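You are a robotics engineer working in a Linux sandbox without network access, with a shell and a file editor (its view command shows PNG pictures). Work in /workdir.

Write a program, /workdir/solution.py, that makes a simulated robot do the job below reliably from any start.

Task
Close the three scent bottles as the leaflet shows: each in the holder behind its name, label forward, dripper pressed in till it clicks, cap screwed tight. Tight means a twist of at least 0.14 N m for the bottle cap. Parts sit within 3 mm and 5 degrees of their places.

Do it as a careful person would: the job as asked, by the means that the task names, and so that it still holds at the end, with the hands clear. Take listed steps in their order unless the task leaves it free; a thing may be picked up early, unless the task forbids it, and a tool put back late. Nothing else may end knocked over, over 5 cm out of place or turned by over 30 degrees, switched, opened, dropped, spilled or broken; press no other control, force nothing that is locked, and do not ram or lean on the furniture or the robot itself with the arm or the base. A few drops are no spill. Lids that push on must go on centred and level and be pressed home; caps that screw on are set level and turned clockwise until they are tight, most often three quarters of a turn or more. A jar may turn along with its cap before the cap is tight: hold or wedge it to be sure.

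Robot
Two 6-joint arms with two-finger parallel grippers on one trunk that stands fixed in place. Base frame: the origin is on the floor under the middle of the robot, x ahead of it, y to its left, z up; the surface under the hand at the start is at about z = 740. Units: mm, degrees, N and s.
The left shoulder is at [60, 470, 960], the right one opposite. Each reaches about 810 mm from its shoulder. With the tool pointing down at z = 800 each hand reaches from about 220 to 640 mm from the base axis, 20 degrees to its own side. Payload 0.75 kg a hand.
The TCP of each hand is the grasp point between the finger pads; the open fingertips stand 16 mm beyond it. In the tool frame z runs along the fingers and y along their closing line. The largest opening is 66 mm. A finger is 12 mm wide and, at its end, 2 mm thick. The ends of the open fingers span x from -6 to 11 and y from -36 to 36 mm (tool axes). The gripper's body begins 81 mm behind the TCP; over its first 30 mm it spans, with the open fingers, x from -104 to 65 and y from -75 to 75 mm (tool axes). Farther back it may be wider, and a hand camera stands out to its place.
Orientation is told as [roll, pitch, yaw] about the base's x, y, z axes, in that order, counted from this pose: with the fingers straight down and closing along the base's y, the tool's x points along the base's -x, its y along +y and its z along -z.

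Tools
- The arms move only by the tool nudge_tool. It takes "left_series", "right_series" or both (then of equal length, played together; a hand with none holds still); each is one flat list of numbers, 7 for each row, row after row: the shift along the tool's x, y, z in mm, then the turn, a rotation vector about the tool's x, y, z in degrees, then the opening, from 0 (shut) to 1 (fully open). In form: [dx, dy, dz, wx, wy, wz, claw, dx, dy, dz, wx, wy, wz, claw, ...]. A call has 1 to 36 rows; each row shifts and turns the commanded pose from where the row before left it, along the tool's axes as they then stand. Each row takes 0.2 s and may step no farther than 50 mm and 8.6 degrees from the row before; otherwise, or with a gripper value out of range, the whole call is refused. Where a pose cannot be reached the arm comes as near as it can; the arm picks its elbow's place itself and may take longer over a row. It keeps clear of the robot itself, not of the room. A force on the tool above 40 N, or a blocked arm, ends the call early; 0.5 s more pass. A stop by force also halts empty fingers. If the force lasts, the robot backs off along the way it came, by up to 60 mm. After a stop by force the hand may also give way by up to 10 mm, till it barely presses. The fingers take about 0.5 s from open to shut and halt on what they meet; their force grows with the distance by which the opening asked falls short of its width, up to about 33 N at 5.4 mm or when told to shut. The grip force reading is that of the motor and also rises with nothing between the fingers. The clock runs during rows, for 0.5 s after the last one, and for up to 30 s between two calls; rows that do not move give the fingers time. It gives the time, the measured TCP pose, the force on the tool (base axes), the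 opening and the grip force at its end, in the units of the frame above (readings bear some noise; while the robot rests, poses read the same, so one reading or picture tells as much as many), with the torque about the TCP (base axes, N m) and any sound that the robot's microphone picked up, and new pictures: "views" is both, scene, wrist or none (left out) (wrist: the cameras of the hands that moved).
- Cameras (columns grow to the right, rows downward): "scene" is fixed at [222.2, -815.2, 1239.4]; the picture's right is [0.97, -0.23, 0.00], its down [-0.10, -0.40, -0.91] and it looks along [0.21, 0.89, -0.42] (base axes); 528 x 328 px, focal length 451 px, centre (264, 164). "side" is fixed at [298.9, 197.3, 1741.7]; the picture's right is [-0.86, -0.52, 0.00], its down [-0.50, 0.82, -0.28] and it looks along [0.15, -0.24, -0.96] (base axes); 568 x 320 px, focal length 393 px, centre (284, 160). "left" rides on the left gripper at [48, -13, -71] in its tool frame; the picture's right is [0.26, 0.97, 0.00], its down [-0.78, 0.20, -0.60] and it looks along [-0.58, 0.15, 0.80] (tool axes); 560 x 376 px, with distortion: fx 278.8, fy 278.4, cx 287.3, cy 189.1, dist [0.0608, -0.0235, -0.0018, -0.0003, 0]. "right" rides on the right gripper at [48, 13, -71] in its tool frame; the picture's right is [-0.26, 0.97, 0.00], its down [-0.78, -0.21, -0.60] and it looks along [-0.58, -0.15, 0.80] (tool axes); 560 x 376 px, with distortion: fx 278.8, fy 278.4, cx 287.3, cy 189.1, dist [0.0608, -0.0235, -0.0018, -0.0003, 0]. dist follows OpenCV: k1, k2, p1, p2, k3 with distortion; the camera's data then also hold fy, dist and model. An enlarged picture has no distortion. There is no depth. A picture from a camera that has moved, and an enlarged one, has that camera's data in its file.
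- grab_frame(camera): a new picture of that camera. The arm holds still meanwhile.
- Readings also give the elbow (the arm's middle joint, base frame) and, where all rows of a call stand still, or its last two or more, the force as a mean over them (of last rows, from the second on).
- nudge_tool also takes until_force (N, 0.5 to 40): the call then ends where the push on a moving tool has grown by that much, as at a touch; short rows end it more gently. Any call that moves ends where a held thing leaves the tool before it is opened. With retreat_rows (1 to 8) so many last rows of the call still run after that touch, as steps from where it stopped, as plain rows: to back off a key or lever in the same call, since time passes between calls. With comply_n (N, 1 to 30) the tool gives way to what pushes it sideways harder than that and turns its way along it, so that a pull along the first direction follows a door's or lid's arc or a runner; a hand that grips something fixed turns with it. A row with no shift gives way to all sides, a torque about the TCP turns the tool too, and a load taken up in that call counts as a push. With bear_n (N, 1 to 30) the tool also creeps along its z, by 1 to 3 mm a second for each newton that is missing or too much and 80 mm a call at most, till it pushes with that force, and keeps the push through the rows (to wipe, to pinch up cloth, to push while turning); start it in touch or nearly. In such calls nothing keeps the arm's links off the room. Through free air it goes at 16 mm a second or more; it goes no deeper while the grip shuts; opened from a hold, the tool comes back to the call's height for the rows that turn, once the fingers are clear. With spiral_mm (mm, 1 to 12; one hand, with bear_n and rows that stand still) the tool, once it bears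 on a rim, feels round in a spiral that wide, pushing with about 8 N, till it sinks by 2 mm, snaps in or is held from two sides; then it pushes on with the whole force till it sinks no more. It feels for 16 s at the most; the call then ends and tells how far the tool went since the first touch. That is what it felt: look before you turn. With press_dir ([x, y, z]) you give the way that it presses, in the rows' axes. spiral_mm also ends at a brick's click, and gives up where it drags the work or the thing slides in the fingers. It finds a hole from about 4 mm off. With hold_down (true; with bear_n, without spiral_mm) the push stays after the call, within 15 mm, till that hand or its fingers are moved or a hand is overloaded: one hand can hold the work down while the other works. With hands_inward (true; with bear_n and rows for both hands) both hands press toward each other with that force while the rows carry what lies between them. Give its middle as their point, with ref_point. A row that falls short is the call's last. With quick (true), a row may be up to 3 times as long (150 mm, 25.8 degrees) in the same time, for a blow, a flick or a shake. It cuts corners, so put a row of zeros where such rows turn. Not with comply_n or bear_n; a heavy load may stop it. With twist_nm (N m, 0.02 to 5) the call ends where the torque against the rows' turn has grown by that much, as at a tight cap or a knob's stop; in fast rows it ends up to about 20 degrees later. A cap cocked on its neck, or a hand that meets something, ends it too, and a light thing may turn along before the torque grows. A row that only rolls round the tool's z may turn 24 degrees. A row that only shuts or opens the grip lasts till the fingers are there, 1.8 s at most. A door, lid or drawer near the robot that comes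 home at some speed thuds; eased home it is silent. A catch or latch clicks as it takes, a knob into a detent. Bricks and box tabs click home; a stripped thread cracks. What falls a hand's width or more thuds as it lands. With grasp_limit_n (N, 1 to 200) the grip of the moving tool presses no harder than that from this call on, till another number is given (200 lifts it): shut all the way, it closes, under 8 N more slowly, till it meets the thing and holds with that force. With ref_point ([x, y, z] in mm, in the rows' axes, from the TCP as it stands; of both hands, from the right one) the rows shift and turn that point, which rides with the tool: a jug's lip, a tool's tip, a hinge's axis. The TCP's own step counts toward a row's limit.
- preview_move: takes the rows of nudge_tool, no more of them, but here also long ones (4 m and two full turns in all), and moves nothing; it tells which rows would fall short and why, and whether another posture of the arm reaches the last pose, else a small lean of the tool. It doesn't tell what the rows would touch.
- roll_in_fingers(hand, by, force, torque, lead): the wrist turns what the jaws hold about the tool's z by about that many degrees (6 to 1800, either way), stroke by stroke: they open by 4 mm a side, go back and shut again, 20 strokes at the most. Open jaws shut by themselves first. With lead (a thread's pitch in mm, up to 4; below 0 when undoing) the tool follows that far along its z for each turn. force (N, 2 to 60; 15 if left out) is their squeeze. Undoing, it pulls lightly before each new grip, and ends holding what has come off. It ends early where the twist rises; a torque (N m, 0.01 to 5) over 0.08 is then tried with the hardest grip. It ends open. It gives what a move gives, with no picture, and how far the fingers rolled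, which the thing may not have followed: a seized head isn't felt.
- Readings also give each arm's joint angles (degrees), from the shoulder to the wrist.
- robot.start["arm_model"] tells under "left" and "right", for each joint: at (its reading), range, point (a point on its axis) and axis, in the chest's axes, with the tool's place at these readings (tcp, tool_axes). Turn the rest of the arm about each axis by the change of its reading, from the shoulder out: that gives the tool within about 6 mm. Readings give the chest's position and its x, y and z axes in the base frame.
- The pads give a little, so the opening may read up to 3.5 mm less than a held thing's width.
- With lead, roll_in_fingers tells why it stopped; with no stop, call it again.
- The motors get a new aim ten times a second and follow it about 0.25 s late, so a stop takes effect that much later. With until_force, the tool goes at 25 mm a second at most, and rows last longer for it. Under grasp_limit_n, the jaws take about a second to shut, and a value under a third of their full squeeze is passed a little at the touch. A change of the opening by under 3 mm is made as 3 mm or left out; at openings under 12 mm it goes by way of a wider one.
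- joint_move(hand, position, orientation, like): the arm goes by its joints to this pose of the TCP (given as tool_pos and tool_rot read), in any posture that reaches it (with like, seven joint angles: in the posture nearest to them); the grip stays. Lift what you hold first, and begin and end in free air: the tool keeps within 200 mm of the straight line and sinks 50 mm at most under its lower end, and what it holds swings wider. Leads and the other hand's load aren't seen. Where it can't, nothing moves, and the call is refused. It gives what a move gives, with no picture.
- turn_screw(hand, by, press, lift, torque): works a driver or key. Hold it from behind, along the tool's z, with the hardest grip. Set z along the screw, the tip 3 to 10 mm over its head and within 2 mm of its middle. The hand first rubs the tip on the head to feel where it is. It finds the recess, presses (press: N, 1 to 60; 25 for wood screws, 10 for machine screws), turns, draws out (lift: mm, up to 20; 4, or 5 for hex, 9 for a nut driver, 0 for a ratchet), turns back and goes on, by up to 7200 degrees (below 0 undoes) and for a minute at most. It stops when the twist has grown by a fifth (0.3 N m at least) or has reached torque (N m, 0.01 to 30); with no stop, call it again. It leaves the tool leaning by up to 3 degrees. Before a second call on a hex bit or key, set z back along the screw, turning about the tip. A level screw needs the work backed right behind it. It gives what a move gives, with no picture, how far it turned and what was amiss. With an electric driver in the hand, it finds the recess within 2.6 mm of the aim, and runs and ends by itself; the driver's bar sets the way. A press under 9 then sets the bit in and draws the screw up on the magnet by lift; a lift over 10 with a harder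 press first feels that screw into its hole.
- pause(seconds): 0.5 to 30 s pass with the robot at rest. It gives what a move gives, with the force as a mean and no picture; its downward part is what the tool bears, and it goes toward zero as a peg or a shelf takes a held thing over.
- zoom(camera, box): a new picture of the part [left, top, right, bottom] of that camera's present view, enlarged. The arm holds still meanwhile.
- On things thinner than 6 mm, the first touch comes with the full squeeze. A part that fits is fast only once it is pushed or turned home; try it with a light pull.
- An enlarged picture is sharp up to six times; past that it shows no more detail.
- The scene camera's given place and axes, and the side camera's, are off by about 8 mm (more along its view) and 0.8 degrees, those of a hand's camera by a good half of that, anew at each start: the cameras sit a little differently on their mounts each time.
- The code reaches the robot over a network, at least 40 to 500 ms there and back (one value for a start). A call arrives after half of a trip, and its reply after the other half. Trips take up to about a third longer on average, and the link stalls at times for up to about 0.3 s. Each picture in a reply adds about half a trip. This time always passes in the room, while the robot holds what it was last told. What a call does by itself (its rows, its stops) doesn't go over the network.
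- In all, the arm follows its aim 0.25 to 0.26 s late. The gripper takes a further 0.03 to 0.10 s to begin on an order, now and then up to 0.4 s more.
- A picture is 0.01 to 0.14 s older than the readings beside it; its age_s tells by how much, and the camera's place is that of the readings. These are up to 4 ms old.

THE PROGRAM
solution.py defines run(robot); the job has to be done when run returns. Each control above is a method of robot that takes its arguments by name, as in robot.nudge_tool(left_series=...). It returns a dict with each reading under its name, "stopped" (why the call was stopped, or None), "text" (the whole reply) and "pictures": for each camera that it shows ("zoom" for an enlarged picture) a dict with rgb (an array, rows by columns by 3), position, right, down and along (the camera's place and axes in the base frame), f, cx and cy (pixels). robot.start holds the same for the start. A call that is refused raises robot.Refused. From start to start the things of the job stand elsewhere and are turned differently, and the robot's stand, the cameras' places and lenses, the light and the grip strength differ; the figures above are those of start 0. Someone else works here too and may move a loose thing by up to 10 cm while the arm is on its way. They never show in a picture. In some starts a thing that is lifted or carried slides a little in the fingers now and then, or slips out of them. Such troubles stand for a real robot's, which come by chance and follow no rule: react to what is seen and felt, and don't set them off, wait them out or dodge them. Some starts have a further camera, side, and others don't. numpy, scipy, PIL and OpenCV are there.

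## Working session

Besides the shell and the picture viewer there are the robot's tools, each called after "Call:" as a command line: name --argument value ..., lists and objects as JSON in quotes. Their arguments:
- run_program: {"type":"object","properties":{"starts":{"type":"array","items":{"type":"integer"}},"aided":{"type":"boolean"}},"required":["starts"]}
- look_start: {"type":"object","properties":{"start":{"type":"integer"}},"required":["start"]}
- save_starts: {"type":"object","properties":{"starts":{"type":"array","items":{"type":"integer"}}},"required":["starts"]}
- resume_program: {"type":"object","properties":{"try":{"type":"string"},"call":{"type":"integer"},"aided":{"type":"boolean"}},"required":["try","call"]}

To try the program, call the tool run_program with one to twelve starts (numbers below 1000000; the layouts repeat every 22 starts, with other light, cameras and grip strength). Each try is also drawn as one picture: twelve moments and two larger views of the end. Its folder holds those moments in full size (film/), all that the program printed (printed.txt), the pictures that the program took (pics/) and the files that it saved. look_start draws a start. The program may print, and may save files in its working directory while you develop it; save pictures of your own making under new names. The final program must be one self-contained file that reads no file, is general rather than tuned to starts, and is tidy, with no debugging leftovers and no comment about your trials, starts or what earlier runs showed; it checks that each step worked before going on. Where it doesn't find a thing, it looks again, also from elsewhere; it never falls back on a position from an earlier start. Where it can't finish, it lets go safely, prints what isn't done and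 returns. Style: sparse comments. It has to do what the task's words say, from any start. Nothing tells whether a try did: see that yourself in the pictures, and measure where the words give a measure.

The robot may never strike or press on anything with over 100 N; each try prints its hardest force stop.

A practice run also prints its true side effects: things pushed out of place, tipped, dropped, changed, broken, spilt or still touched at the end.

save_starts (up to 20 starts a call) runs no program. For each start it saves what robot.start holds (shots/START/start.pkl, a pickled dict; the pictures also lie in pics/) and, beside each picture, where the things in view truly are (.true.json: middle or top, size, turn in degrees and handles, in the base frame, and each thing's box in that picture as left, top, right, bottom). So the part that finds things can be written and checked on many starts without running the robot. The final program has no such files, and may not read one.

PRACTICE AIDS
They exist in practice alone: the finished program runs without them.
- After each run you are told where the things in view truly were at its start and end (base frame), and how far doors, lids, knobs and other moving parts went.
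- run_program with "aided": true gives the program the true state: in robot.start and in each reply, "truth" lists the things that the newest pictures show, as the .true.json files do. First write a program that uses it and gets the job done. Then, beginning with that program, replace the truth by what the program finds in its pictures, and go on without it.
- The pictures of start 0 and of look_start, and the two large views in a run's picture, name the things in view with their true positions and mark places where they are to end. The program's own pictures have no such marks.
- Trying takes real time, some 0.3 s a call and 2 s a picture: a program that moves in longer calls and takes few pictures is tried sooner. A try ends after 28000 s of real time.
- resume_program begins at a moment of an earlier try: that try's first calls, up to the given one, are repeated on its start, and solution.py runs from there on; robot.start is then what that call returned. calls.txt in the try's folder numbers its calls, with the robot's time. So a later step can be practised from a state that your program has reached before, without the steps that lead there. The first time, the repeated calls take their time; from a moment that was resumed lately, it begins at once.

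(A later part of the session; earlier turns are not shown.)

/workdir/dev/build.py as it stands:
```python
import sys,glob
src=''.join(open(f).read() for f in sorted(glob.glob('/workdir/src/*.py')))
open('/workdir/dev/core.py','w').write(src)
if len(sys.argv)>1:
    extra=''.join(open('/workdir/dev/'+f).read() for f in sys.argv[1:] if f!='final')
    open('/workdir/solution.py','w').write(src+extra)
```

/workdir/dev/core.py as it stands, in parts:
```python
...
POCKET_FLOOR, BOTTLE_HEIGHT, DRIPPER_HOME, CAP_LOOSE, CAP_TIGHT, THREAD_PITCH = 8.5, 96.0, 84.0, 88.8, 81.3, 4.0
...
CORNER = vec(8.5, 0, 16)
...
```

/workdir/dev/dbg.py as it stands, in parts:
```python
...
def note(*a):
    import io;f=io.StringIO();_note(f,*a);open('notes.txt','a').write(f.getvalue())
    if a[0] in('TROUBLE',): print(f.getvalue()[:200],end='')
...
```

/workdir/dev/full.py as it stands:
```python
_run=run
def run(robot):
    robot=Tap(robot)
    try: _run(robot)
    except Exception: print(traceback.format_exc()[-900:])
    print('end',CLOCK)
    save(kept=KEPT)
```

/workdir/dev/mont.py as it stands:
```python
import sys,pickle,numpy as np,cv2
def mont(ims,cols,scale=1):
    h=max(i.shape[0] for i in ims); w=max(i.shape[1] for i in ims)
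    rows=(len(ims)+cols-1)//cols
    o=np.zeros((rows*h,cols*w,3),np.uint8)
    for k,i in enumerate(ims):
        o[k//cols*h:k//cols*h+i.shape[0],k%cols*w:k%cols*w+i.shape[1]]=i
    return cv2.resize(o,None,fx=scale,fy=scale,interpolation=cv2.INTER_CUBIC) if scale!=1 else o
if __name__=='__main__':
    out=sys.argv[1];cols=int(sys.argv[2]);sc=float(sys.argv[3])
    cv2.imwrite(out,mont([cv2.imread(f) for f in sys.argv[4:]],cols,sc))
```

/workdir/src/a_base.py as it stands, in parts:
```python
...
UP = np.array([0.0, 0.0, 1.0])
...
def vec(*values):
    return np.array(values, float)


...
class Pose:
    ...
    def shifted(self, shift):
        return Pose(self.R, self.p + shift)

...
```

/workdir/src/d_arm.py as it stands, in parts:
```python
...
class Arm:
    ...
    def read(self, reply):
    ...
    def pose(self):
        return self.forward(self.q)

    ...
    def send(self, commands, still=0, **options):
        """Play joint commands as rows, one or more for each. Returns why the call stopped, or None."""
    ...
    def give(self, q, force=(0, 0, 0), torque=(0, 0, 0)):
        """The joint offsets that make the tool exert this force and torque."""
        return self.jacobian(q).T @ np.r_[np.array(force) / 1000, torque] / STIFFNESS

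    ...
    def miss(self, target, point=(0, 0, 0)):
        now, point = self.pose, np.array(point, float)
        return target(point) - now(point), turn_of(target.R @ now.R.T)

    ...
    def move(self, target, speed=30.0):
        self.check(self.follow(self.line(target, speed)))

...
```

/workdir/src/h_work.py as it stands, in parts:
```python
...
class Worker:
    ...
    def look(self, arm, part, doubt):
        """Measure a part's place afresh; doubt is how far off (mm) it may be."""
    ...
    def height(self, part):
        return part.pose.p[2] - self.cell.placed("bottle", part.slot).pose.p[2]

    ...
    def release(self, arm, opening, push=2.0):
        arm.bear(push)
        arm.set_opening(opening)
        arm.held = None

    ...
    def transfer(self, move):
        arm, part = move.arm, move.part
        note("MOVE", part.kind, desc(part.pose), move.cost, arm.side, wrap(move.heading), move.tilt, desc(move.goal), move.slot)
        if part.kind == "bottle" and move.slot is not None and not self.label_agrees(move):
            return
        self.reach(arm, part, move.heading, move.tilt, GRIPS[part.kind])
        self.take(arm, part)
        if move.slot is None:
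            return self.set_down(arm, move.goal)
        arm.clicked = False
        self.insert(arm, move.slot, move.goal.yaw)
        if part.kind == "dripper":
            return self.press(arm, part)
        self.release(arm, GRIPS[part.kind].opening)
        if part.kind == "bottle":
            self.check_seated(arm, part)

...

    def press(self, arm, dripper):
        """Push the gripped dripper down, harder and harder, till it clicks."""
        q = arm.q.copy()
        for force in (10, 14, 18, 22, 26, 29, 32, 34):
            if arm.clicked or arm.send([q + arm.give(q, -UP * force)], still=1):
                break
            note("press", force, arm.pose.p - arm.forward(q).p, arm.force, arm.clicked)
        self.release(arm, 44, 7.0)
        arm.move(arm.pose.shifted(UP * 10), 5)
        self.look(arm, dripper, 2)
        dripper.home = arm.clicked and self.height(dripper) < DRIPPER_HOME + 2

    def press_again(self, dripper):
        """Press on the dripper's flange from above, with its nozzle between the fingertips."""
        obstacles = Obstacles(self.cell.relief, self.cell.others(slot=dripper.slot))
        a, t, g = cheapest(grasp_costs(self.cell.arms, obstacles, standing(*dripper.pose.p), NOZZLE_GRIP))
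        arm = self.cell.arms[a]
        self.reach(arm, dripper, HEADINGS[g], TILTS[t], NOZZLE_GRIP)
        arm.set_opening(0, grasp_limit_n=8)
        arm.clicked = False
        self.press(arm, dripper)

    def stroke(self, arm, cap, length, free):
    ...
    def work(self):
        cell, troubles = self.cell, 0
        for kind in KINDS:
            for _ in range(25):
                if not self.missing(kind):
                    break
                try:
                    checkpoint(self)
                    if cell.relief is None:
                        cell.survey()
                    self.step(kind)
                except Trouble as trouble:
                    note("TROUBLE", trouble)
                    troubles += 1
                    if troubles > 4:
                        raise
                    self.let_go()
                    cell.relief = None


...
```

```bash
cd /workdir && python3 - <<'E'
import re
p='src/h_work.py';s=open(p).read()
old=s[s.index("    def press(self, arm, dripper):"):s.index("    def press_again")]
new='''    def press(self, arm, dripper, forces):
        """Push the gripped dripper straight down, harder and harder, till it clicks."""
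        start, q, sideways = arm.pose, arm.q + arm.lag[1] * vec(0, 1, 0, 0, 0, 0), np.zeros(3)
        for force in forces:
            if arm.clicked or arm.send([q + arm.give(q, sideways - UP * force)], still=1):
                break
            sideways += vec(0.7, 0.7, 0) * arm.miss(start, CORNER)[0]
            note("press", force, -arm.miss(start, CORNER)[0], arm.force, arm.clicked)
        self.release(arm, 44, 6.0)
        arm.move(arm.pose.shifted(UP * 10), 5)
        self.look(arm, dripper, 2)
        dripper.home = arm.clicked and self.height(dripper) < DRIPPER_HOME + 2

'''
s=s.replace(old,new)
s=s.replace("return self.press(arm, part)","return self.press(arm, part, (6, 9, 12, 15, 18))")
s=s.replace("        self.press(arm, dripper)\n","        self.press(arm, dripper, (6, 9, 12, 15, 18, 21, 23, 25, 27, 29))\n")
s=s.replace("if troubles > 4:","if troubles > 5:")
open(p,'w').write(s)
E
python3 dev/build.py dbg.py full.py
```

```text
(no output)
```

Call:
run_program --starts '[46,47,48,49,50,51,52,53,54,55]' --aided true

```text
start 46: the program ran to its end; ended at 1844 s after 1234 calls; force stops 0; side effects: none; picture: runs/020_start46/film.png
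truly, at the start (base frame, mm): spearmint scent bottle middle [511.0, 173.0, 788.0], turned -116.0 degrees; eucalyptus scent bottle middle [610.0, 182.0, 788.0], turned -42.0 degrees; rosemary scent bottle middle [345.0, 64.0, 788.0], turned -99.0 degrees; dripper middle [388.0, -30.0, 752.0], turned 106.0 degrees; bottle cap middle [461.0, -263.0, 755.0], turned 77.0 degrees; dripper middle [441.0, -68.0, 752.0], turned 16.0 degrees; bottle cap middle [537.0, -215.0, 755.0], turned 94.0 degrees; dripper middle [439.0, -208.0, 752.0], turned -171.0 degrees; bottle cap middle [609.0, -241.0, 755.0], turned 75.0 degrees; foot cup middle [448.0, -410.0, 752.0], turned -86.0 degrees; square tube middle [618.0, -330.0, 790.0], turned -87.0 degrees; pattern screen middle [543.0, -395.0, 750.0], turned -96.0 degrees; notched rail middle [423.0, 355.0, 750.0], turned -90.0 degrees; notched rail middle [475.0, 355.0, 750.0], turned -90.0 degrees; guide lid middle [448.0, -640.0, 748.0], turned -95.0 degrees
truly, at the end (base frame, mm): spearmint scent bottle middle [538.0, 42.0, 796.0], turned -92.0 degrees; eucalyptus scent bottle middle [538.0, -30.0, 796.0], turned -91.0 degrees; rosemary scent bottle middle [538.0, -102.0, 796.0], turned -91.0 degrees; dripper middle [538.0, 42.0, 844.0], turned -174.0 degrees; bottle cap middle [538.0, -30.0, 844.0], turned 42.0 degrees; dripper middle [538.0, -30.0, 844.0], turned 80.0 degrees; bottle cap middle [538.0, -102.0, 844.0], turned 118.0 degrees; dripper middle [538.0, -102.0, 844.0], turned -116.0 degrees; bottle cap middle [538.0, 42.0, 845.0], turned 148.0 degrees; notched rail middle [423.0, 355.0, 750.0], turned -90.0 degrees; foot cup middle [448.0, -410.0, 752.0], turned -86.0 degrees; light slat middle [448.0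, 478.0, 749.0], turned 0.0 degrees; notched rail middle [475.0, 355.0, 750.0], turned -90.0 degrees; light slat middle [448.0, 526.0, 749.0], turned 0.0 degrees; dark slat middle [448.0, 574.0, 749.0], turned 0.0 degrees; pattern screen middle [543.0, -395.0, 750.0], turned -96.0 degrees
{'bottle': [], 'dripper': [], 'cap': []}
end [1843.8, 1234]

start 47: the program ran to its end; ended at 1752 s after 1447 calls; force stops 1, the hardest at 40 N; side effects: none; picture: runs/020_start47/film.png
truly, at the start (base frame, mm): spearmint scent bottle middle [429.0, 78.0, 788.0], turned -62.0 degrees; eucalyptus scent bottle middle [600.0, 175.0, 788.0], turned -12.0 degrees; rosemary scent bottle middle [494.0, 169.0, 788.0], turned -116.0 degrees; dripper middle [383.0, -17.0, 752.0], turned 106.0 degrees; bottle cap middle [571.0, -266.0, 755.0], turned 86.0 degrees; dripper middle [428.0, -104.0, 752.0], turned 116.0 degrees; bottle cap middle [524.0, -257.0, 755.0], turned 87.0 degrees; dripper middle [420.0, -163.0, 752.0], turned 53.0 degrees; bottle cap middle [598.0, -187.0, 755.0], turned 122.0 degrees; foot cup middle [448.0, -410.0, 752.0], turned -86.0 degrees; square tube middle [618.0, -330.0, 790.0], turned -87.0 degrees; pattern screen middle [543.0, -395.0, 750.0], turned -96.0 degrees; guide lid middle [448.0, -640.0, 748.0], turned -95.0 degrees
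truly, at the end (base frame, mm): spearmint scent bottle middle [538.0, 42.0, 796.0], turned -91.0 degrees; eucalyptus scent bottle middle [538.0, -30.0, 796.0], turned -90.0 degrees; rosemary scent bottle middle [538.0, -102.0, 796.0], turned -90.0 degrees; dripper middle [538.0, 42.0, 844.0], turned 65.0 degrees; bottle cap middle [538.0, -102.0, 845.0], turned 136.0 degrees; dripper middle [538.0, -102.0, 844.0], turned 62.0 degrees; bottle cap middle [538.0, 42.0, 844.0], turned 166.0 degrees; dripper middle [538.0, -30.0, 844.0], turned 17.0 degrees; bottle cap middle [538.0, -30.0, 844.0], turned 112.0 degrees; notched rail middle [423.0, 355.0, 750.0], turned -90.0 degrees; foot cup middle [448.0, -410.0, 752.0], turned -86.0 degrees; light slat middle [448.0, 478.0, 749.0], turned 0.0 degrees; notched rail middle [475.0, 355.0, 750.0], turned -90.0 degrees; light slat middle [448.0, 526.0, 749.0], turned 0.0 degrees; dark slat middle [448.0, 574.0, 749.0], turned 0.0 degrees; pattern screen middle [543.0, -395.0, 750.0], turned -96.0 degrees
[1333s #1121] TROUBLE the right arm was stopped: stopped in row 10 (right hand): the force on the tool passed its limit at 40 N (the readings are from after the stop); the commanded pose is now the me{'bottle': [], 'dripper': [], 'cap': []}
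end [1751.8, 1447]

start 48: the program ran to its end; ended at 1536 s after 1153 calls; force stops 0; side effects: none; picture: runs/020_start48/film.png
truly, at the start (base frame, mm): spearmint scent bottle middle [528.0, 110.0, 788.0], turned 165.0 degrees; eucalyptus scent bottle middle [621.0, 31.0, 788.0], turned -61.0 degrees; rosemary scent bottle middle [396.0, 48.0, 788.0], turned 132.0 degrees; dripper middle [413.0, -63.0, 752.0], turned 113.0 degrees; bottle cap middle [613.0, -206.0, 755.0], turned 108.0 degrees; dripper middle [447.0, -150.0, 752.0], turned 115.0 degrees; bottle cap middle [540.0, -321.0, 755.0], turned 92.0 degrees; dripper middle [404.0, -152.0, 752.0], turned 73.0 degrees; bottle cap middle [601.0, -307.0, 755.0], turned 80.0 degrees; foot cup middle [448.0, -460.0, 752.0], turned -86.0 degrees; square tube middle [618.0, -380.0, 790.0], turned -87.0 degrees; notched rail middle [423.0, 305.0, 750.0], turned -90.0 degrees; notched rail middle [475.0, 305.0, 750.0], turned -90.0 degrees; light slat middle [448.0, 428.0, 749.0], turned 0.0 degrees
truly, at the end (base frame, mm): spearmint scent bottle middle [629.0, -171.0, 760.0], turned 67.0 degrees; eucalyptus scent bottle middle [539.0, -80.0, 796.0], turned -90.0 degrees; rosemary scent bottle middle [538.0, -152.0, 796.0], turned -92.0 degrees; dripper middle [610.0, -215.0, 760.0], turned -23.0 degrees; bottle cap middle [607.0, -222.0, 760.0], turned 157.0 degrees; dripper middle [538.0, -152.0, 844.0], turned 122.0 degrees; bottle cap middle [539.0, -80.0, 844.0], turned -179.0 degrees; dripper middle [539.0, -80.0, 844.0], turned 143.0 degrees; bottle cap middle [538.0, -152.0, 844.0], turned 145.0 degrees; light slat middle [448.0, 428.0, 749.0], turned 0.0 degrees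; light slat middle [448.0, 476.0, 749.0], turned 0.0 degrees; foot cup middle [448.0, -460.0, 752.0], turned -86.0 degrees; notched rail middle [423.0, 305.0, 750.0], turned -90.0 degrees; dark slat middle [448.0, 524.0, 749.0], turned 0.0 degrees; notched rail middle [475.0, 305.0, 750.0], turned -90.0 degrees; pattern screen middle [543.0, -445.0, 750.0], turned -96.0 degrees
[1495s #1127] TROUBLE a cap would not go in
Stopped: a cap is not where it was
{'bottle': [], 'dripper': [], 'cap': [0]}
end [1536.2, 1153]

start 49: the program ran to its end; ended at 2388 s after 1576 calls; force stops 2, the hardest at 45 N; side effects: none; picture: runs/020_start49/film.png
truly, at the start (base frame, mm): spearmint scent bottle middle [424.0, 8.0, 788.0], turned -71.0 degrees; eucalyptus scent bottle middle [557.0, 208.0, 788.0], turned 138.0 degrees; rosemary scent bottle middle [438.0, 82.0, 788.0], turned -116.0 degrees; dripper middle [405.0, -77.0, 752.0], turned -70.0 degrees; bottle cap middle [468.0, -279.0, 755.0], turned 138.0 degrees; dripper middle [455.0, -137.0, 752.0], turned 109.0 degrees; bottle cap middle [518.0, -223.0, 755.0], turned 95.0 degrees; dripper middle [348.0, -122.0, 752.0], turned -144.0 degrees; bottle cap middle [586.0, -191.0, 755.0], turned 110.0 degrees; foot cup middle [448.0, -410.0, 752.0], turned -86.0 degrees; pattern screen middle [543.0, -395.0, 750.0], turned -96.0 degrees; square tube middle [618.0, -330.0, 790.0], turned -87.0 degrees; guide lid middle [448.0, -640.0, 748.0], turned -95.0 degrees
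truly, at the end (base frame, mm): spearmint scent bottle middle [538.0, 42.0, 796.0], turned -91.0 degrees; eucalyptus scent bottle middle [538.0, -30.0, 796.0], turned -92.0 degrees; rosemary scent bottle middle [538.0, -102.0, 796.0], turned -91.0 degrees; dripper middle [538.0, 42.0, 844.0], turned -70.0 degrees; bottle cap middle [538.0, -30.0, 844.0], turned 112.0 degrees; dripper middle [538.0, -102.0, 844.0], turned 128.0 degrees; bottle cap middle [538.0, 42.0, 844.0], turned 64.0 degrees; dripper middle [538.0, -30.0, 844.0], turned 170.0 degrees; bottle cap middle [538.0, -102.0, 844.0], turned 77.0 degrees; foot cup middle [448.0, -410.0, 752.0], turned -86.0 degrees; notched rail middle [423.0, 355.0, 750.0], turned -90.0 degrees; light slat middle [448.0, 478.0, 749.0], turned 0.0 degrees; notched rail middle [475.0, 355.0, 750.0], turned -90.0 degrees; light slat middle [448.0, 526.0, 749.0], turned 0.0 degrees; pattern screen middle [543.0, -395.0, 750.0], turned -96.0 degrees; dark slat middle [448.0, 574.0, 749.0], turned 0.0 degrees
[1137s #827] TROUBLE the right arm was stopped: stopped in row 1 (right hand): the force on the tool passed its limit at 45 N (the readings are from after the stop); the commanded pose is now the meas[1932s #1286] TROUBLE the left arm was stopped: stopped in row 1 (left hand): the force on the tool passed its limit at 41 N (the readings are from after the stop); the commanded pose is now the measu{'bottle': [], 'dripper': [], 'cap': []}
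end [2387.9, 1576]

start 50: the program ran to its end; ended at 2081 s after 1496 calls; force stops 0; side effects: none; picture: runs/020_start50/film.png
truly, at the start (base frame, mm): spearmint scent bottle middle [528.0, 147.0, 788.0], turned -41.0 degrees; eucalyptus scent bottle middle [626.0, 152.0, 788.0], turned -9.0 degrees; rosemary scent bottle middle [439.0, 49.0, 788.0], turned -107.0 degrees; dripper middle [437.0, -68.0, 752.0], turned 91.0 degrees; bottle cap middle [479.0, -249.0, 755.0], turned 120.0 degrees; dripper middle [368.0, -87.0, 752.0], turned -165.0 degrees; bottle cap middle [559.0, -211.0, 755.0], turned 64.0 degrees; dripper middle [301.0, -138.0, 752.0], turned 100.0 degrees; bottle cap middle [614.0, -165.0, 755.0], turned 104.0 degrees; foot cup middle [448.0, -410.0, 752.0], turned -86.0 degrees; square tube middle [618.0, -330.0, 790.0], turned -87.0 degrees; pattern screen middle [543.0, -395.0, 750.0], turned -96.0 degrees; notched rail middle [423.0, 355.0, 750.0], turned -90.0 degrees; notched rail middle [475.0, 355.0, 750.0], turned -90.0 degrees
truly, at the end (base frame, mm): spearmint scent bottle middle [538.0, 42.0, 796.0], turned -91.0 degrees; eucalyptus scent bottle middle [538.0, -30.0, 796.0], turned -91.0 degrees; rosemary scent bottle middle [538.0, -102.0, 796.0], turned -91.0 degrees; dripper middle [538.0, -30.0, 844.0], turned 157.0 degrees; bottle cap middle [538.0, 42.0, 844.0], turned -126.0 degrees; dripper middle [538.0, 42.0, 844.0], turned -113.0 degrees; bottle cap middle [538.0, -102.0, 844.0], turned 73.0 degrees; dripper middle [538.0, -102.0, 844.0], turned 15.0 degrees; bottle cap middle [538.0, -30.0, 844.0], turned 104.0 degrees; notched rail middle [423.0, 355.0, 750.0], turned -90.0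 degrees; light slat middle [448.0, 478.0, 749.0], turned 0.0 degrees; foot cup middle [448.0, -410.0, 752.0], turned -86.0 degrees; notched rail middle [475.0, 355.0, 750.0], turned -90.0 degrees; light slat middle [448.0, 526.0, 749.0], turned 0.0 degrees; dark slat middle [448.0, 574.0, 749.0], turned 0.0 degrees; pattern screen middle [543.0, -395.0, 750.0], turned -96.0 degrees
[429s #345] TROUBLE a bottle would not go in
{'bottle': [], 'dripper': [], 'cap': []}
end [2081.3, 1496]

start 51: the program ran to its end; ended at 218 s after 172 calls; force stops 0; side effects: sb spearmint is still touched; picture: runs/020_start51/film.png
truly, at the start (base frame, mm): spearmint scent bottle middle [535.0, 184.0, 788.0], turned -87.0 degrees; eucalyptus scent bottle middle [629.0, 117.0, 788.0], turned 122.0 degrees; rosemary scent bottle middle [444.0, 172.0, 788.0], turned -51.0 degrees; dripper middle [450.0, -47.0, 752.0], turned 75.0 degrees; bottle cap middle [362.0, -141.0, 755.0], turned 82.0 degrees; dripper middle [410.0, -123.0, 752.0], turned 116.0 degrees; bottle cap middle [614.0, -138.0, 755.0], turned 123.0 degrees; dripper middle [456.0, -209.0, 752.0], turned -20.0 degrees; bottle cap middle [558.0, -220.0, 755.0], turned -145.0 degrees; foot cup middle [448.0, -410.0, 752.0], turned -86.0 degrees; square tube middle [618.0, -330.0, 790.0], turned -87.0 degrees; pattern screen middle [543.0, -395.0, 750.0], turned -96.0 degrees
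truly, at the end (base frame, mm): spearmint scent bottle middle [323.0, 425.0, 939.0], turned -55.0 degrees; eucalyptus scent bottle middle [629.0, 117.0, 788.0], turned 122.0 degrees; rosemary scent bottle middle [444.0, 172.0, 788.0], turned -51.0 degrees; dripper middle [450.0, -47.0, 752.0], turned 75.0 degrees; bottle cap middle [362.0, -141.0, 755.0], turned 82.0 degrees; dripper middle [410.0, -123.0, 752.0], turned 116.0 degrees; bottle cap middle [614.0, -138.0, 755.0], turned 123.0 degrees; dripper middle [456.0, -209.0, 752.0], turned -20.0 degrees; bottle cap middle [558.0, -220.0, 755.0], turned -145.0 degrees; foot cup middle [448.0, -410.0, 752.0], turned -86.0 degrees; notched rail middle [423.0, 355.0, 750.0], turned -90.0 degrees; notched rail middle [475.0, 355.0, 750.0], turned -90.0 degrees; pattern screen middle [543.0, -395.0, 750.0], turned -96.0 degrees; guide lid middle [448.0, -640.0, 748.0], turned -95.0 degrees; square tube middle [618.0, -330.0, 790.0], turned -87.0 degrees; drip tray middle [588.0, 480.0, 748.0], turned -90.0 degrees
[201s #163] TROUBLE a bottle has shifted in the fingers
Stopped: something is in the way of a bottle
{'bottle': [0, 1, 2], 'dripper': [0, 1, 2], 'cap': [0, 1, 2]}
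end [217.6, 172]

start 52: the program ran to its end; ended at 1677 s after 1181 calls; force stops 0; side effects: none; picture: runs/020_start52/film.png
truly, at the start (base frame, mm): spearmint scent bottle middle [523.0, 61.0, 788.0], turned -46.0 degrees; eucalyptus scent bottle middle [640.0, 21.0, 788.0], turned 10.0 degrees; rosemary scent bottle middle [372.0, 48.0, 788.0], turned -102.0 degrees; dripper middle [387.0, -166.0, 752.0], turned 58.0 degrees; bottle cap middle [493.0, -337.0, 755.0], turned 98.0 degrees; dripper middle [379.0, -220.0, 752.0], turned 110.0 degrees; bottle cap middle [558.0, -333.0, 755.0], turned 44.0 degrees; dripper middle [445.0, -346.0, 752.0], turned 118.0 degrees; bottle cap middle [625.0, -300.0, 755.0], turned -6.0 degrees; foot cup middle [448.0, -510.0, 752.0], turned -86.0 degrees; square tube middle [618.0, -430.0, 790.0], turned -87.0 degrees; pattern screen middle [543.0, -495.0, 750.0], turned -96.0 degrees; notched rail middle [423.0, 255.0, 750.0], turned -90.0 degrees; notched rail middle [475.0, 255.0, 750.0], turned -90.0 degrees; guide lid middle [448.0, -740.0, 748.0], turned -95.0 degrees; light slat middle [448.0, 378.0, 749.0], turned 0.0 degrees
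truly, at the end (base frame, mm): spearmint scent bottle middle [538.0, -58.0, 796.0], turned -91.0 degrees; eucalyptus scent bottle middle [538.0, -130.0, 796.0], turned -92.0 degrees; rosemary scent bottle middle [538.0, -202.0, 796.0], turned -92.0 degrees; dripper middle [538.0, -202.0, 844.0], turned -46.0 degrees; bottle cap middle [538.0, -130.0, 844.0], turned -165.0 degrees; dripper middle [538.0, -130.0, 844.0], turned 8.0 degrees; bottle cap middle [538.0, -202.0, 844.0], turned 16.0 degrees; dripper middle [538.0, -58.0, 844.0], turned -154.0 degrees; bottle cap middle [538.0, -58.0, 844.0], turned 52.0 degrees; light slat middle [448.0, 426.0, 749.0], turned 0.0 degrees; light slat middle [448.0, 378.0, 749.0], turned 0.0 degrees; dark slat middle [448.0, 474.0, 749.0], turned 0.0 degrees; foot cup middle [448.0, -510.0, 752.0], turned -86.0 degrees; notched rail middle [423.0, 255.0, 750.0], turned -90.0 degrees; notched rail middle [475.0, 255.0, 750.0], turned -90.0 degrees; pattern screen middle [543.0, -495.0, 750.0], turned -96.0 degrees
[950s #696] TROUBLE a cap is not where it was
{'bottle': [], 'dripper': [], 'cap': []}
end [1676.7, 1181]

start 53: the program ran to its end; ended at 2464 s after 1814 calls; force stops 0; side effects: none; picture: runs/020_start53/film.png
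truly, at the start (base frame, mm): spearmint scent bottle middle [531.0, 175.0, 788.0], turned -78.0 degrees; eucalyptus scent bottle middle [601.0, 163.0, 788.0], turned 126.0 degrees; rosemary scent bottle middle [464.0, 205.0, 788.0], turned -80.0 degrees; dripper middle [390.0, -79.0, 752.0], turned 100.0 degrees; bottle cap middle [346.0, -184.0, 755.0], turned -80.0 degrees; dripper middle [457.0, -154.0, 752.0], turned 106.0 degrees; bottle cap middle [533.0, -211.0, 755.0], turned 98.0 degrees; dripper middle [429.0, -236.0, 752.0], turned 27.0 degrees; bottle cap middle [540.0, -274.0, 755.0], turned 121.0 degrees; foot cup middle [448.0, -410.0, 752.0], turned -86.0 degrees; square tube middle [618.0, -330.0, 790.0], turned -87.0 degrees; pattern screen middle [543.0, -395.0, 750.0], turned -96.0 degrees
truly, at the end (base frame, mm): spearmint scent bottle middle [538.0, 42.0, 796.0], turned -90.0 degrees; eucalyptus scent bottle middle [538.0, -30.0, 796.0], turned -91.0 degrees; rosemary scent bottle middle [538.0, -102.0, 796.0], turned -91.0 degrees; dripper middle [538.0, 42.0, 844.0], turned 94.0 degrees; bottle cap middle [538.0, 42.0, 844.0], turned -80.0 degrees; dripper middle [538.0, -30.0, 844.0], turned 175.0 degrees; bottle cap middle [538.0, -30.0, 844.0], turned 153.0 degrees; dripper middle [538.0, -102.0, 844.0], turned 81.0 degrees; bottle cap middle [538.0, -102.0, 844.0], turned -145.0 degrees; notched rail middle [423.0, 355.0, 750.0], turned -90.0 degrees; light slat middle [448.0, 478.0, 749.0], turned 0.0 degrees; foot cup middle [448.0, -410.0, 752.0], turned -86.0 degrees; notched rail middle [475.0, 355.0, 750.0], turned -90.0 degrees; light slat middle [448.0, 526.0, 749.0], turned 0.0 degrees; dark slat middle [448.0, 574.0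, 749.0], turned 0.0 degrees; pattern screen middle [543.0, -395.0, 750.0], turned -96.0 degrees
[346s #258] TROUBLE the left arm was stopped: stopped in row 16 (left hand): the held thing left the tool; the commanded pose is now the measured one
[752s #584] TROUBLE a dripper would not go in
[963s #750] TROUBLE a dripper would not go in
[1188s #932] TROUBLE a dripper would not go in
{'bottle': [], 'dripper': [], 'cap': []}
end [2464.0, 1814]

start 54: the program ran to its end; ended at 1498 s after 1231 calls; force stops 0; side effects: none; picture: runs/020_start54/film.png
truly, at the start (base frame, mm): spearmint scent bottle middle [417.0, 75.0, 788.0], turned -85.0 degrees; eucalyptus scent bottle middle [526.0, 157.0, 788.0], turned 11.0 degrees; rosemary scent bottle middle [345.0, 24.0, 788.0], turned -66.0 degrees; dripper middle [438.0, -47.0, 752.0], turned 89.0 degrees; bottle cap middle [452.0, -256.0, 755.0], turned 58.0 degrees; dripper middle [357.0, -63.0, 752.0], turned 103.0 degrees; bottle cap middle [548.0, -239.0, 755.0], turned 78.0 degrees; dripper middle [404.0, -124.0, 752.0], turned 106.0 degrees; bottle cap middle [616.0, -193.0, 755.0], turned 105.0 degrees; foot cup middle [448.0, -410.0, 752.0], turned -86.0 degrees; square tube middle [618.0, -330.0, 790.0], turned -87.0 degrees; pattern screen middle [543.0, -395.0, 750.0], turned -96.0 degrees
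truly, at the end (base frame, mm): spearmint scent bottle middle [538.0, 42.0, 796.0], turned -91.0 degrees; eucalyptus scent bottle middle [538.0, -30.0, 796.0], turned -90.0 degrees; rosemary scent bottle middle [538.0, -102.0, 796.0], turned -90.0 degrees; dripper middle [538.0, -30.0, 844.0], turned 147.0 degrees; bottle cap middle [538.0, 42.0, 844.0], turned 149.0 degrees; dripper middle [538.0, 42.0, 844.0], turned 156.0 degrees; bottle cap middle [538.0, -102.0, 845.0], turned 137.0 degrees; dripper middle [538.0, -102.0, 844.0], turned 145.0 degrees; bottle cap middle [538.0, -30.0, 844.0], turned 144.0 degrees; notched rail middle [423.0, 355.0, 750.0], turned -90.0 degrees; foot cup middle [448.0, -410.0, 752.0], turned -86.0 degrees; light slat middle [448.0, 478.0, 749.0], turned 0.0 degrees; notched rail middle [475.0, 355.0, 750.0], turned -90.0 degrees; light slat middle [448.0, 526.0, 749.0], turned 0.0 degrees; dark slat middle [448.0, 574.0, 749.0], turned 0.0 degrees; pattern screen middle [543.0, -395.0, 750.0], turned -96.0 degrees
{'bottle': [], 'dripper': [], 'cap': []}
end [1498.4, 1231]

start 55: the program ran to its end; ended at 1864 s after 1194 calls; force stops 0; side effects: none; picture: runs/020_start55/film.png
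truly, at the start (base frame, mm): spearmint scent bottle middle [513.0, 164.0, 788.0], turned -94.0 degrees; eucalyptus scent bottle middle [587.0, 149.0, 788.0], turned -94.0 degrees; rosemary scent bottle middle [385.0, 65.0, 788.0], turned -116.0 degrees; dripper middle [402.0, -8.0, 752.0], turned 109.0 degrees; bottle cap middle [496.0, -208.0, 755.0], turned 104.0 degrees; dripper middle [411.0, -137.0, 752.0], turned 73.0 degrees; bottle cap middle [632.0, -138.0, 755.0], turned 65.0 degrees; dripper middle [427.0, -233.0, 752.0], turned -58.0 degrees; bottle cap middle [547.0, -271.0, 755.0], turned 12.0 degrees; foot cup middle [448.0, -410.0, 752.0], turned -86.0 degrees; square tube middle [618.0, -330.0, 790.0], turned -87.0 degrees; pattern screen middle [543.0, -395.0, 750.0], turned -96.0 degrees; notched rail middle [423.0, 355.0, 750.0], turned -90.0 degrees
truly, at the end (base frame, mm): spearmint scent bottle middle [538.0, 42.0, 796.0], turned -89.0 degrees; eucalyptus scent bottle middle [538.0, -30.0, 796.0], turned -90.0 degrees; rosemary scent bottle middle [538.0, -102.0, 796.0], turned -92.0 degrees; dripper middle [538.0, 42.0, 844.0], turned 175.0 degrees; bottle cap middle [538.0, -102.0, 844.0], turned 29.0 degrees; dripper middle [538.0, -30.0, 844.0], turned 34.0 degrees; bottle cap middle [538.0, 42.0, 844.0], turned 63.0 degrees; dripper middle [538.0, -102.0, 844.0], turned -15.0 degrees; bottle cap middle [538.0, -30.0, 844.0], turned 91.0 degrees; notched rail middle [423.0, 355.0, 750.0], turned -90.0 degrees; light slat middle [448.0, 478.0, 749.0], turned 0.0 degrees; foot cup middle [448.0, -410.0, 752.0], turned -86.0 degrees; light slat middle [448.0, 526.0, 749.0], turned 0.0 degrees; notched rail middle [475.0, 355.0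, 750.0], turned -90.0 degrees; dark slat middle [448.0, 574.0, 749.0], turned 0.0 degrees; pattern screen middle [543.0, -395.0, 750.0], turned -96.0 degrees
{'bottle': [], 'dripper': [], 'cap': []}
end [1864.3, 1194]
```

```bash
cd /workdir; grep -vE "CHECKPOINT" runs/020_start51/notes.txt | cut -c1-260 | tail -22; echo; grep -vE "CHECKPOINT" runs/020_start48/notes.txt | cut -c1-330 | tail -42; ls runs/020_start51 runs/020_start48 | grep -E "^v(01[5-7]|11|109)"
```

```text
[138s #107] label [0.88 0.   0.   0.  ] [0.29 0.45 0.   0.53] [0.48 0.51]
[138s #107] label [0.88 0.   0.   0.  ] [0.29 0.29 0.5  0.21] [-0.46 -0.52]
[138s #107] MOVE bottle [539.09 180.86 740.46] yaw 3.11 lean [0. 0.] 0.42 left -51.89 30.0 [541.63  38.87 748.5 ] yaw -0.27 lean [0. 0.] 0
[146s #110] look bottle [539.83 180.52 739.79] yaw 3.15 lean [0. 0.] moved [ 0.74 -0.35 -0.67] 0.85 178
[148s #112] label [0.94 0.   0.   0.  ] [0.63 0.45 0.   0.83] [0.55 0.62]
[153s #116] look bottle [538.96 181.61 740.65] yaw 3.04 lean [0. 0.] moved [-0.86  1.09  0.85] 0.89 137
[158s #120] look bottle [539.25 181.29 740.6 ] yaw 4.60 lean [0. 0.] moved [ 0.29 -0.32 -0.04] 0.8 176
[159s #121] settled 1 [-0.02 -0.28 -0.71] [ 0.48 -0.28  0.08]
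[160s #123] look bottle [539.37 181.46 740.61] yaw 4.63 lean [0. 0.] moved [0.12 0.16 0.01] 0.82 182
[163s #126] grip bottle [540.68 181.82 740.8 ] yaw 3.26 lean [-0.34  0.31] slid [ 0.41 -0.25  0.21] 0.94 158 19.7 28.5
[166s #129] grip bottle [535.23 183.22 752.28] yaw 3.09 lean [ 0.93 -0.17] slid [-0.01  0.05 -0.  ] 0.94 159 19.7 27.7
[173s #132] grip bottle [540.04  37.8  785.57] yaw 0.76 lean [0.53 0.06] slid [-0.1  -0.86  2.34] 0.41 163 19.7 27.5
[177s #137] lower 1.6,1.1,37.1/-1 0.1,1.7,37.2/2 -0.9,-0.3,32.3/4 0.9,1.7,31.0/2 0.4,1.3,29.2/3 -0.5,0.5,27.0/6
[179s #139] grip bottle [542.56  38.52 778.09] yaw -1.88 lean [-0.52  0.62] slid [0.24 0.15 2.58] 0.49 165 19.7 27.4
[189s #151] lower -0.9,0.4,29.6/7 -0.7,0.4,26.7/4 -0.6,-0.1,23.6/2 0.3,-0.6,21.8/-0 0.5,-0.9,21.4/-1 0.4,-1.1,21.2/0 0.5,-0.7,19.8/0 0.3,-0.1,17.2/0 0.4,-0.1,15.5/2 -0.5,0.0,14.9/3 -0.3,-0.1,12.2/3 -0.9,0.3,10.9/8 -1.6,1.3,10.9/12
[189s #151] inserted bottle 10.9
[193s #154] grip bottle [541.33  38.8  776.6 ] yaw 1.59 lean [-0.42  0.24] slid [ 1.57 -1.81  0.33] 0.4 167 19.7 27.7
[199s #161] lower 0.3,0.1,28.1/-7 0.2,1.3,30.9/-4 -0.7,1.2,32.1/-0 -2.4,0.9,32.5/0 -0.8,1.3,32.0/3 -0.5,1.3,30.5/1 -0.8,0.3,28.4/3 0.1,-0.8,24.7/1
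[201s #163] grip bottle [540.32  42.5  771.34] yaw -0.87 lean [ 1.38 -2.82] slid [-1.18  2.88 -1.81] 0.4 165 19.7 28.5
[201s #163] TROUBLE a bottle has shifted in the fingers
[209s #167] grip bottle [539.07 173.95 754.11] yaw 3.08 lean [0.42 2.91] slid [ 0.83 -6.02 -1.08] 0.46 172 19.7 28.3
[212s #170] lower 0.3,7.5,13.5/3 0.6,6.2,11.2/6 0.4,6.0,11.1/6 -0.4,5.2,11.0/10

[1371s #1013] gauge cap 83.13 [ 547.27 -150.96  829.61] yaw 64.99 lean [-0.49  0.01] [ 0.23 -0.37 -0.13] 0.86 104 0.98
[1371s #1013] MOVE cap [ 623.42 -204.55  741.8 ] yaw 0.00 lean [0. 0.] 2.84 right 65.0 40.0 [545.53  -7.79 836.29] yaw 5.00 lean [0. 0.] 0
[1378s #1017] look cap [ 623.4  -205.26  742.11] yaw 0.00 lean [0. 0.] moved [-0.02 -0.71  0.31] 0.95 107
[1383s #1020] look cap [ 623.53 -205.02  741.9 ] yaw 0.00 lean [0. 0.] moved [ 0.14  0.24 -0.21] 0.97 124
[1386s #1023] settled 3 [-0.63 -0.01 -0.76] [-0.06  0.76  0.03]
[1387s #1025] look cap [ 623.57 -205.07  741.88] yaw 0.00 lean [0. 0.] moved [ 0.04 -0.05 -0.01] 0.91 116
[1390s #1028] grip cap [ 623.02 -205.37  741.79] yaw -0.01 lean [-0.11 -0.21] slid [-0.16 -0.33 -0.09] 0.95 73 28.1 33.0
[1394s #1031] grip cap [ 622.84 -206.53  760.57] yaw -0.25 lean [-0.09  0.19] slid [-0.   -0.1   0.06] 1.0 73 28.1 33.2
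[1405s #1035] grip cap [542.74  -4.7  866.55] yaw 5.42 lean [-2.11 -4.92] slid [-0.35 -0.54  1.72] 0.76 74 28.1 32.3 [545.85  -7.2  747.79] 0.97
[1408s #1038] lower 3.1,-2.5,30.0/4 4.5,-1.6,21.9/-1 1.5,-0.3,19.5/-1 2.1,-2.4,17.6/-0
[1409s #1040] grip cap [543.89  -4.25 852.37] yaw 5.49 lean [2.11 5.23] slid [ 0.12  0.1  -1.68] 0.93 71 28.1 32.2 [545.97  -7.16 747.73] 0.98
[1412s #1042] lower 2.1,-2.9,15.8/-0 -1.0,-3.8,14.1/6 1.5,-2.4,13.8/5
[1412s #1042] inserted cap 13.84
[1415s #1045] grip cap [547.58  -8.55 861.94] yaw 5.06 lean [-2.48 -5.35] slid [-0.24 -0.33  1.8 ] 0.78 75 28.1 32.5 [545.83  -7.41 747.65] 0.91
[1424s #1054] lower -1.7,1.1,25.5/-3 3.3,-2.3,32.9/-2 -0.4,-1.9,39.3/-1 2.0,-1.6,35.7/-1 0.2,-0.9,33.2/-1 -1.6,0.7,31.4/-1 1.5,-2.1,29.5/2 -0.2,-2.2,29.3/4 1.4,1.6,20.8/-1 2.4,-0.8,18.7/2
[1425s #1056] grip cap [543.59  -5.67 855.04] yaw 5.30 lean [-1.77 -5.31] slid [ 0.24  0.54 -0.23] 0.51 74 28.1 33.2 [546.03  -7.57 747.49] 0.94
[1434s #1064] lower 2.4,-1.9,18.7/1 2.0,-3.2,16.2/-1 1.9,-3.1,16.2/1 0.8,-0.9,14.8/-0 -0.2,0.4,15.2/-2 1.5,-1.7,9.1/-0 0.6,-0.7,2.8/0 0.3,-0.8,2.8/3 -0.3,-1.2,2.7/8
[1434s #1064] inserted cap 2.68
[1438s #1067] grip cap [546.57  -5.05 857.73] yaw 4.96 lean [1.11 3.47] slid [ 0.63  1.49 -1.48] 0.83 71 27.7 31.5 [547.28  -5.7  747.64] 0.36
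[1451s #1081] lower 2.0,-0.6,21.3/-7 -0.2,-0.2,22.3/-0 0.1,-0.5,21.6/-1 0.3,-0.6,21.1/1 0.1,-0.7,21.1/1 0.2,-0.7,21.1/3 -0.2,-0.9,21.1/3 -0.3,-1.0,21.2/3 0.2,-0.5,21.0/4 0.3,0.1,20.2/1 0.5,0.6,19.8/0 0.3,0.5,19.8/3 -0.1,-0.1,19.7/2 -0.6,-0.5,20.0/4 -1.1,-1.1,20.0/8
[1453s #1083] grip cap [549.55  -5.12 856.22] yaw 5.11 lean [0.76 2.68] slid [-0.18 -0.34 -0.2 ] 0.93 70 27.7 31.4 [549.95  -4.53 747.85] 0.28
[1454s #1084] lower 1.7,0.6,19.6/8 0.4,-1.2,19.8/10
[1454s #1084] inserted cap 19.82
[1457s #1087] grip cap [550.1   -5.15 859.17] yaw 5.04 lean [0.85 1.61] slid [-0.22 -0.42  0.1 ] 0.82 72 27.7 31.1 [550.41  -3.87 747.82] 0.4
[1464s #1094] lower -1.0,1.3,22.6/-2 0.9,-0.0,21.0/-2 0.2,0.0,20.9/-1 -0.4,-0.3,21.9/-1 -1.3,0.0,22.0/1 -1.2,-0.3,21.0/3 -0.6,-0.1,20.8/3 -0.4,0.2,20.8/5
[1465s #1096] grip cap [549.3   -4.46 857.35] yaw 5.05 lean [-0.33  0.94] slid [-0.18 -0.37 -0.04] 0.95 72 27.7 31.9 [550.9   -2.59 747.96] 0.38
[1468s #1099] lower 0.3,1.9,20.6/4 0.9,0.8,20.8/2 -0.3,0.5,20.7/4 -0.8,0.1,21.0/6
[1468s #1099] inserted cap 21.04
[1471s #1102] grip cap [552.51  -4.36 864.88] yaw 5.03 lean [0.32 2.21] slid [-0.24 -0.65  0.12] 0.97 74 27.7 31.8 [552.74  -1.81 748.22] 0.24
[1479s #1110] lower 0.2,3.8,27.9/-5 1.0,-2.4,30.8/-0 0.5,-2.4,28.7/0 0.8,-0.6,25.2/-2 -0.3,0.1,22.8/-2 1.5,-2.6,22.6/-0 1.1,-2.0,22.2/4 0.3,-3.9,21.7/9 0.5,-3.9,21.9/7
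[1480s #1112] grip cap [551.74   2.25 860.17] yaw 5.27 lean [-1.81 -3.52] slid [-0.4  -0.77  1.3 ] 0.75 73 27.7 31.0 [555.17  -0.29 748.83] 0.3
[1481s #1113] lower 3.4,-1.2,22.5/6 3.8,-0.4,22.7/5
[1481s #1113] inserted cap 22.74
[1484s #1116] grip cap [557.03  -0.54 860.63] yaw 4.99 lean [1.38 4.58] slid [ 0.16  0.2  -1.1 ] 0.92 71 27.7 31.1 [557.55   0.52 749.32] 0.28
[1488s #1119] lower 0.5,-0.2,22.5/-1 -1.4,-1.3,21.9/8 -1.1,-0.1,21.2/8 -1.0,0.4,21.1/5
[1489s #1121] grip cap [558.25  -1.88 860.83] yaw 4.69 lean [-1.84 -4.05] slid [-0.35 -0.62  1.6 ] 0.81 72 27.7 31.1 [561.1    0.61 749.72] 0.4
[1494s #1126] lower 2.8,1.2,22.3/4 4.7,-1.5,23.3/-1 1.7,-2.1,23.3/-2 0.8,-2.1,23.4/1 0.1,-2.0,23.8/1 -0.0,-1.9,23.8/5
[1494s #1126] inserted cap 23.81
[1495s #1127] TROUBLE a cap would not go in
[1510s #1133] grip cap [ 636.7  -185.92  813.42] yaw -0.63 lean [-1.01  2.53] slid [1.   2.58 0.9 ] 0.49 64 27.4 30.6
[1524s #1147] lower -13.1,-19.2,71.5/28 -8.4,-4.7,69.3/27 -3.0,5.9,66.3/25 -2.7,6.8,65.9/24 18.2,-3.3,24.5/3 13.4,-3.0,15.2/5 2.7,-0.5,11.9/5 -0.2,0.1,9.3/6 -5.1,1.0,8.2/3 -0.5,-4.5,6.0/-0 1.1,-3.5,3.4/-0 0.3,-0.3,3.0/0 0.5,0.0,2.7/1 0.6,0.1,2.5/2 0.7,0.2,2.2/3
[1528s #1151] look cap [ 617.06 -209.35  745.51] yaw 0.00 lean [0. 0.] moved [-5.78 -4.07  1.38] 0.3 119
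v0152.jpg
v0155.jpg
v0158.jpg
v0161.jpg
v0165.jpg
v0172.jpg
v1096.jpg
v1102.jpg
v1112.jpg
v1116.jpg
v1121.jpg
v1133.jpg
v1151.jpg
v0154.jpg
v0163.jpg
v0167.jpg
```

```bash
cd /workdir && ls runs/020_start51/v*.jpg | tail -9; python3 dev/mont.py /tmp/a.png 3 0.9 runs/020_start51/v0129.jpg runs/020_start51/v0132.jpg runs/020_start51/v0139.jpg runs/020_start51/v0154.jpg runs/020_start51/v0163.jpg runs/020_start51/v0167.jpg; python3 dev/mont.py /tmp/b.png 3 0.9 runs/020_start48/v1031.jpg runs/020_start48/v1035.jpg runs/020_start48/v1040.jpg runs/020_start48/v1056.jpg runs/020_start48/v1067.jpg runs/020_start48/v1083.jpg; grep -E "calibration" runs/020_start*/notes.txt | cut -c1-200
```

```text
runs/020_start51/v0120.jpg
runs/020_start51/v0123.jpg
runs/020_start51/v0126.jpg
runs/020_start51/v0129.jpg
runs/020_start51/v0132.jpg
runs/020_start51/v0139.jpg
runs/020_start51/v0154.jpg
runs/020_start51/v0163.jpg
runs/020_start51/v0167.jpg
runs/020_start46/notes.txt:[113s #82] calibration [0.6 0.3 0.5 0.3 0.2 0.6 0.5 0.4 0.4 0.4 0.4 0.4 0.4 0.6 0.3 0.6] [539.71 -29.02 740.  ] 0.19
runs/020_start47/notes.txt:[91s #82] calibration [0.5 0.4 0.5 0.5 0.5 0.3 0.6 0.2 0.2 0.4 0.3 0.5 0.6 0.6 0.5 0.6] [542.47 -29.51 740.  ] -0.02
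runs/020_start48/notes.txt:[102s #82] calibration [0.5 0.4 0.5 0.3 0.4 0.4 0.5 0.2 0.1 0.5 0.4 0.7 0.5 0.5 0.4 0.3] [547.01 -79.19 740.  ] 0.35
runs/020_start49/notes.txt:[119s #82] calibration [0.8 0.5 0.5 0.6 0.4 0.5 0.6 0.4 0.5 0.7 0.2 0.5 0.7 0.7 0.3 0.6] [539.01 -29.24 740.  ] 0.18
runs/020_start50/notes.txt:[108s #82] calibration [0.5 0.2 0.3 0.9 0.5 0.7 0.5 0.2 0.4 0.3 0.4 0.4 0.4 0.4 0.4 0.3] [539.15 -26.84 740.  ] 0.65
runs/020_start51/notes.txt:[96s #82] calibration [0.5 0.3 0.5 0.5 0.5 0.5 0.4 0.2 0.4 0.4 0.4 0.6 0.3 0.5 0.5 0.2] [541.29 -33.13 740.  ] -0.27
runs/020_start52/notes.txt:[103s #82] calibration [0.5 0.5 0.6 0.8 0.5 0.5 0.9 0.5 0.5 0.2 0.6 0.6 0.5 0.4 0.5] [ 538.16 -129.08  740.  ] 0.22
runs/020_start53/notes.txt:[102s #82] calibration [0.4 0.4 0.8 0.4 0.5 0.4 0.5 0.2 0.5 0.3 0.3 0.4 0.4 0.4 0.3 0.5] [546.93 -26.91 740.  ] 0.34
runs/020_start54/notes.txt:[88s #82] calibration [0.3 0.5 0.8 0.6 0.5 0.5 0.3 0.3 0.4 0.4 0.2 0.3 0.6 0.5 0.3 0.5] [544.07 -31.53 740.  ] -0.24
runs/020_start55/notes.txt:[119s #82] calibration [0.4 0.3 0.5 0.5 0.5 0.5 0.6 0.4 0.3 0.3 0.3 0.7 0.6 0.5 0.3 0.4] [539.02 -35.54 740.  ] -0.6
```

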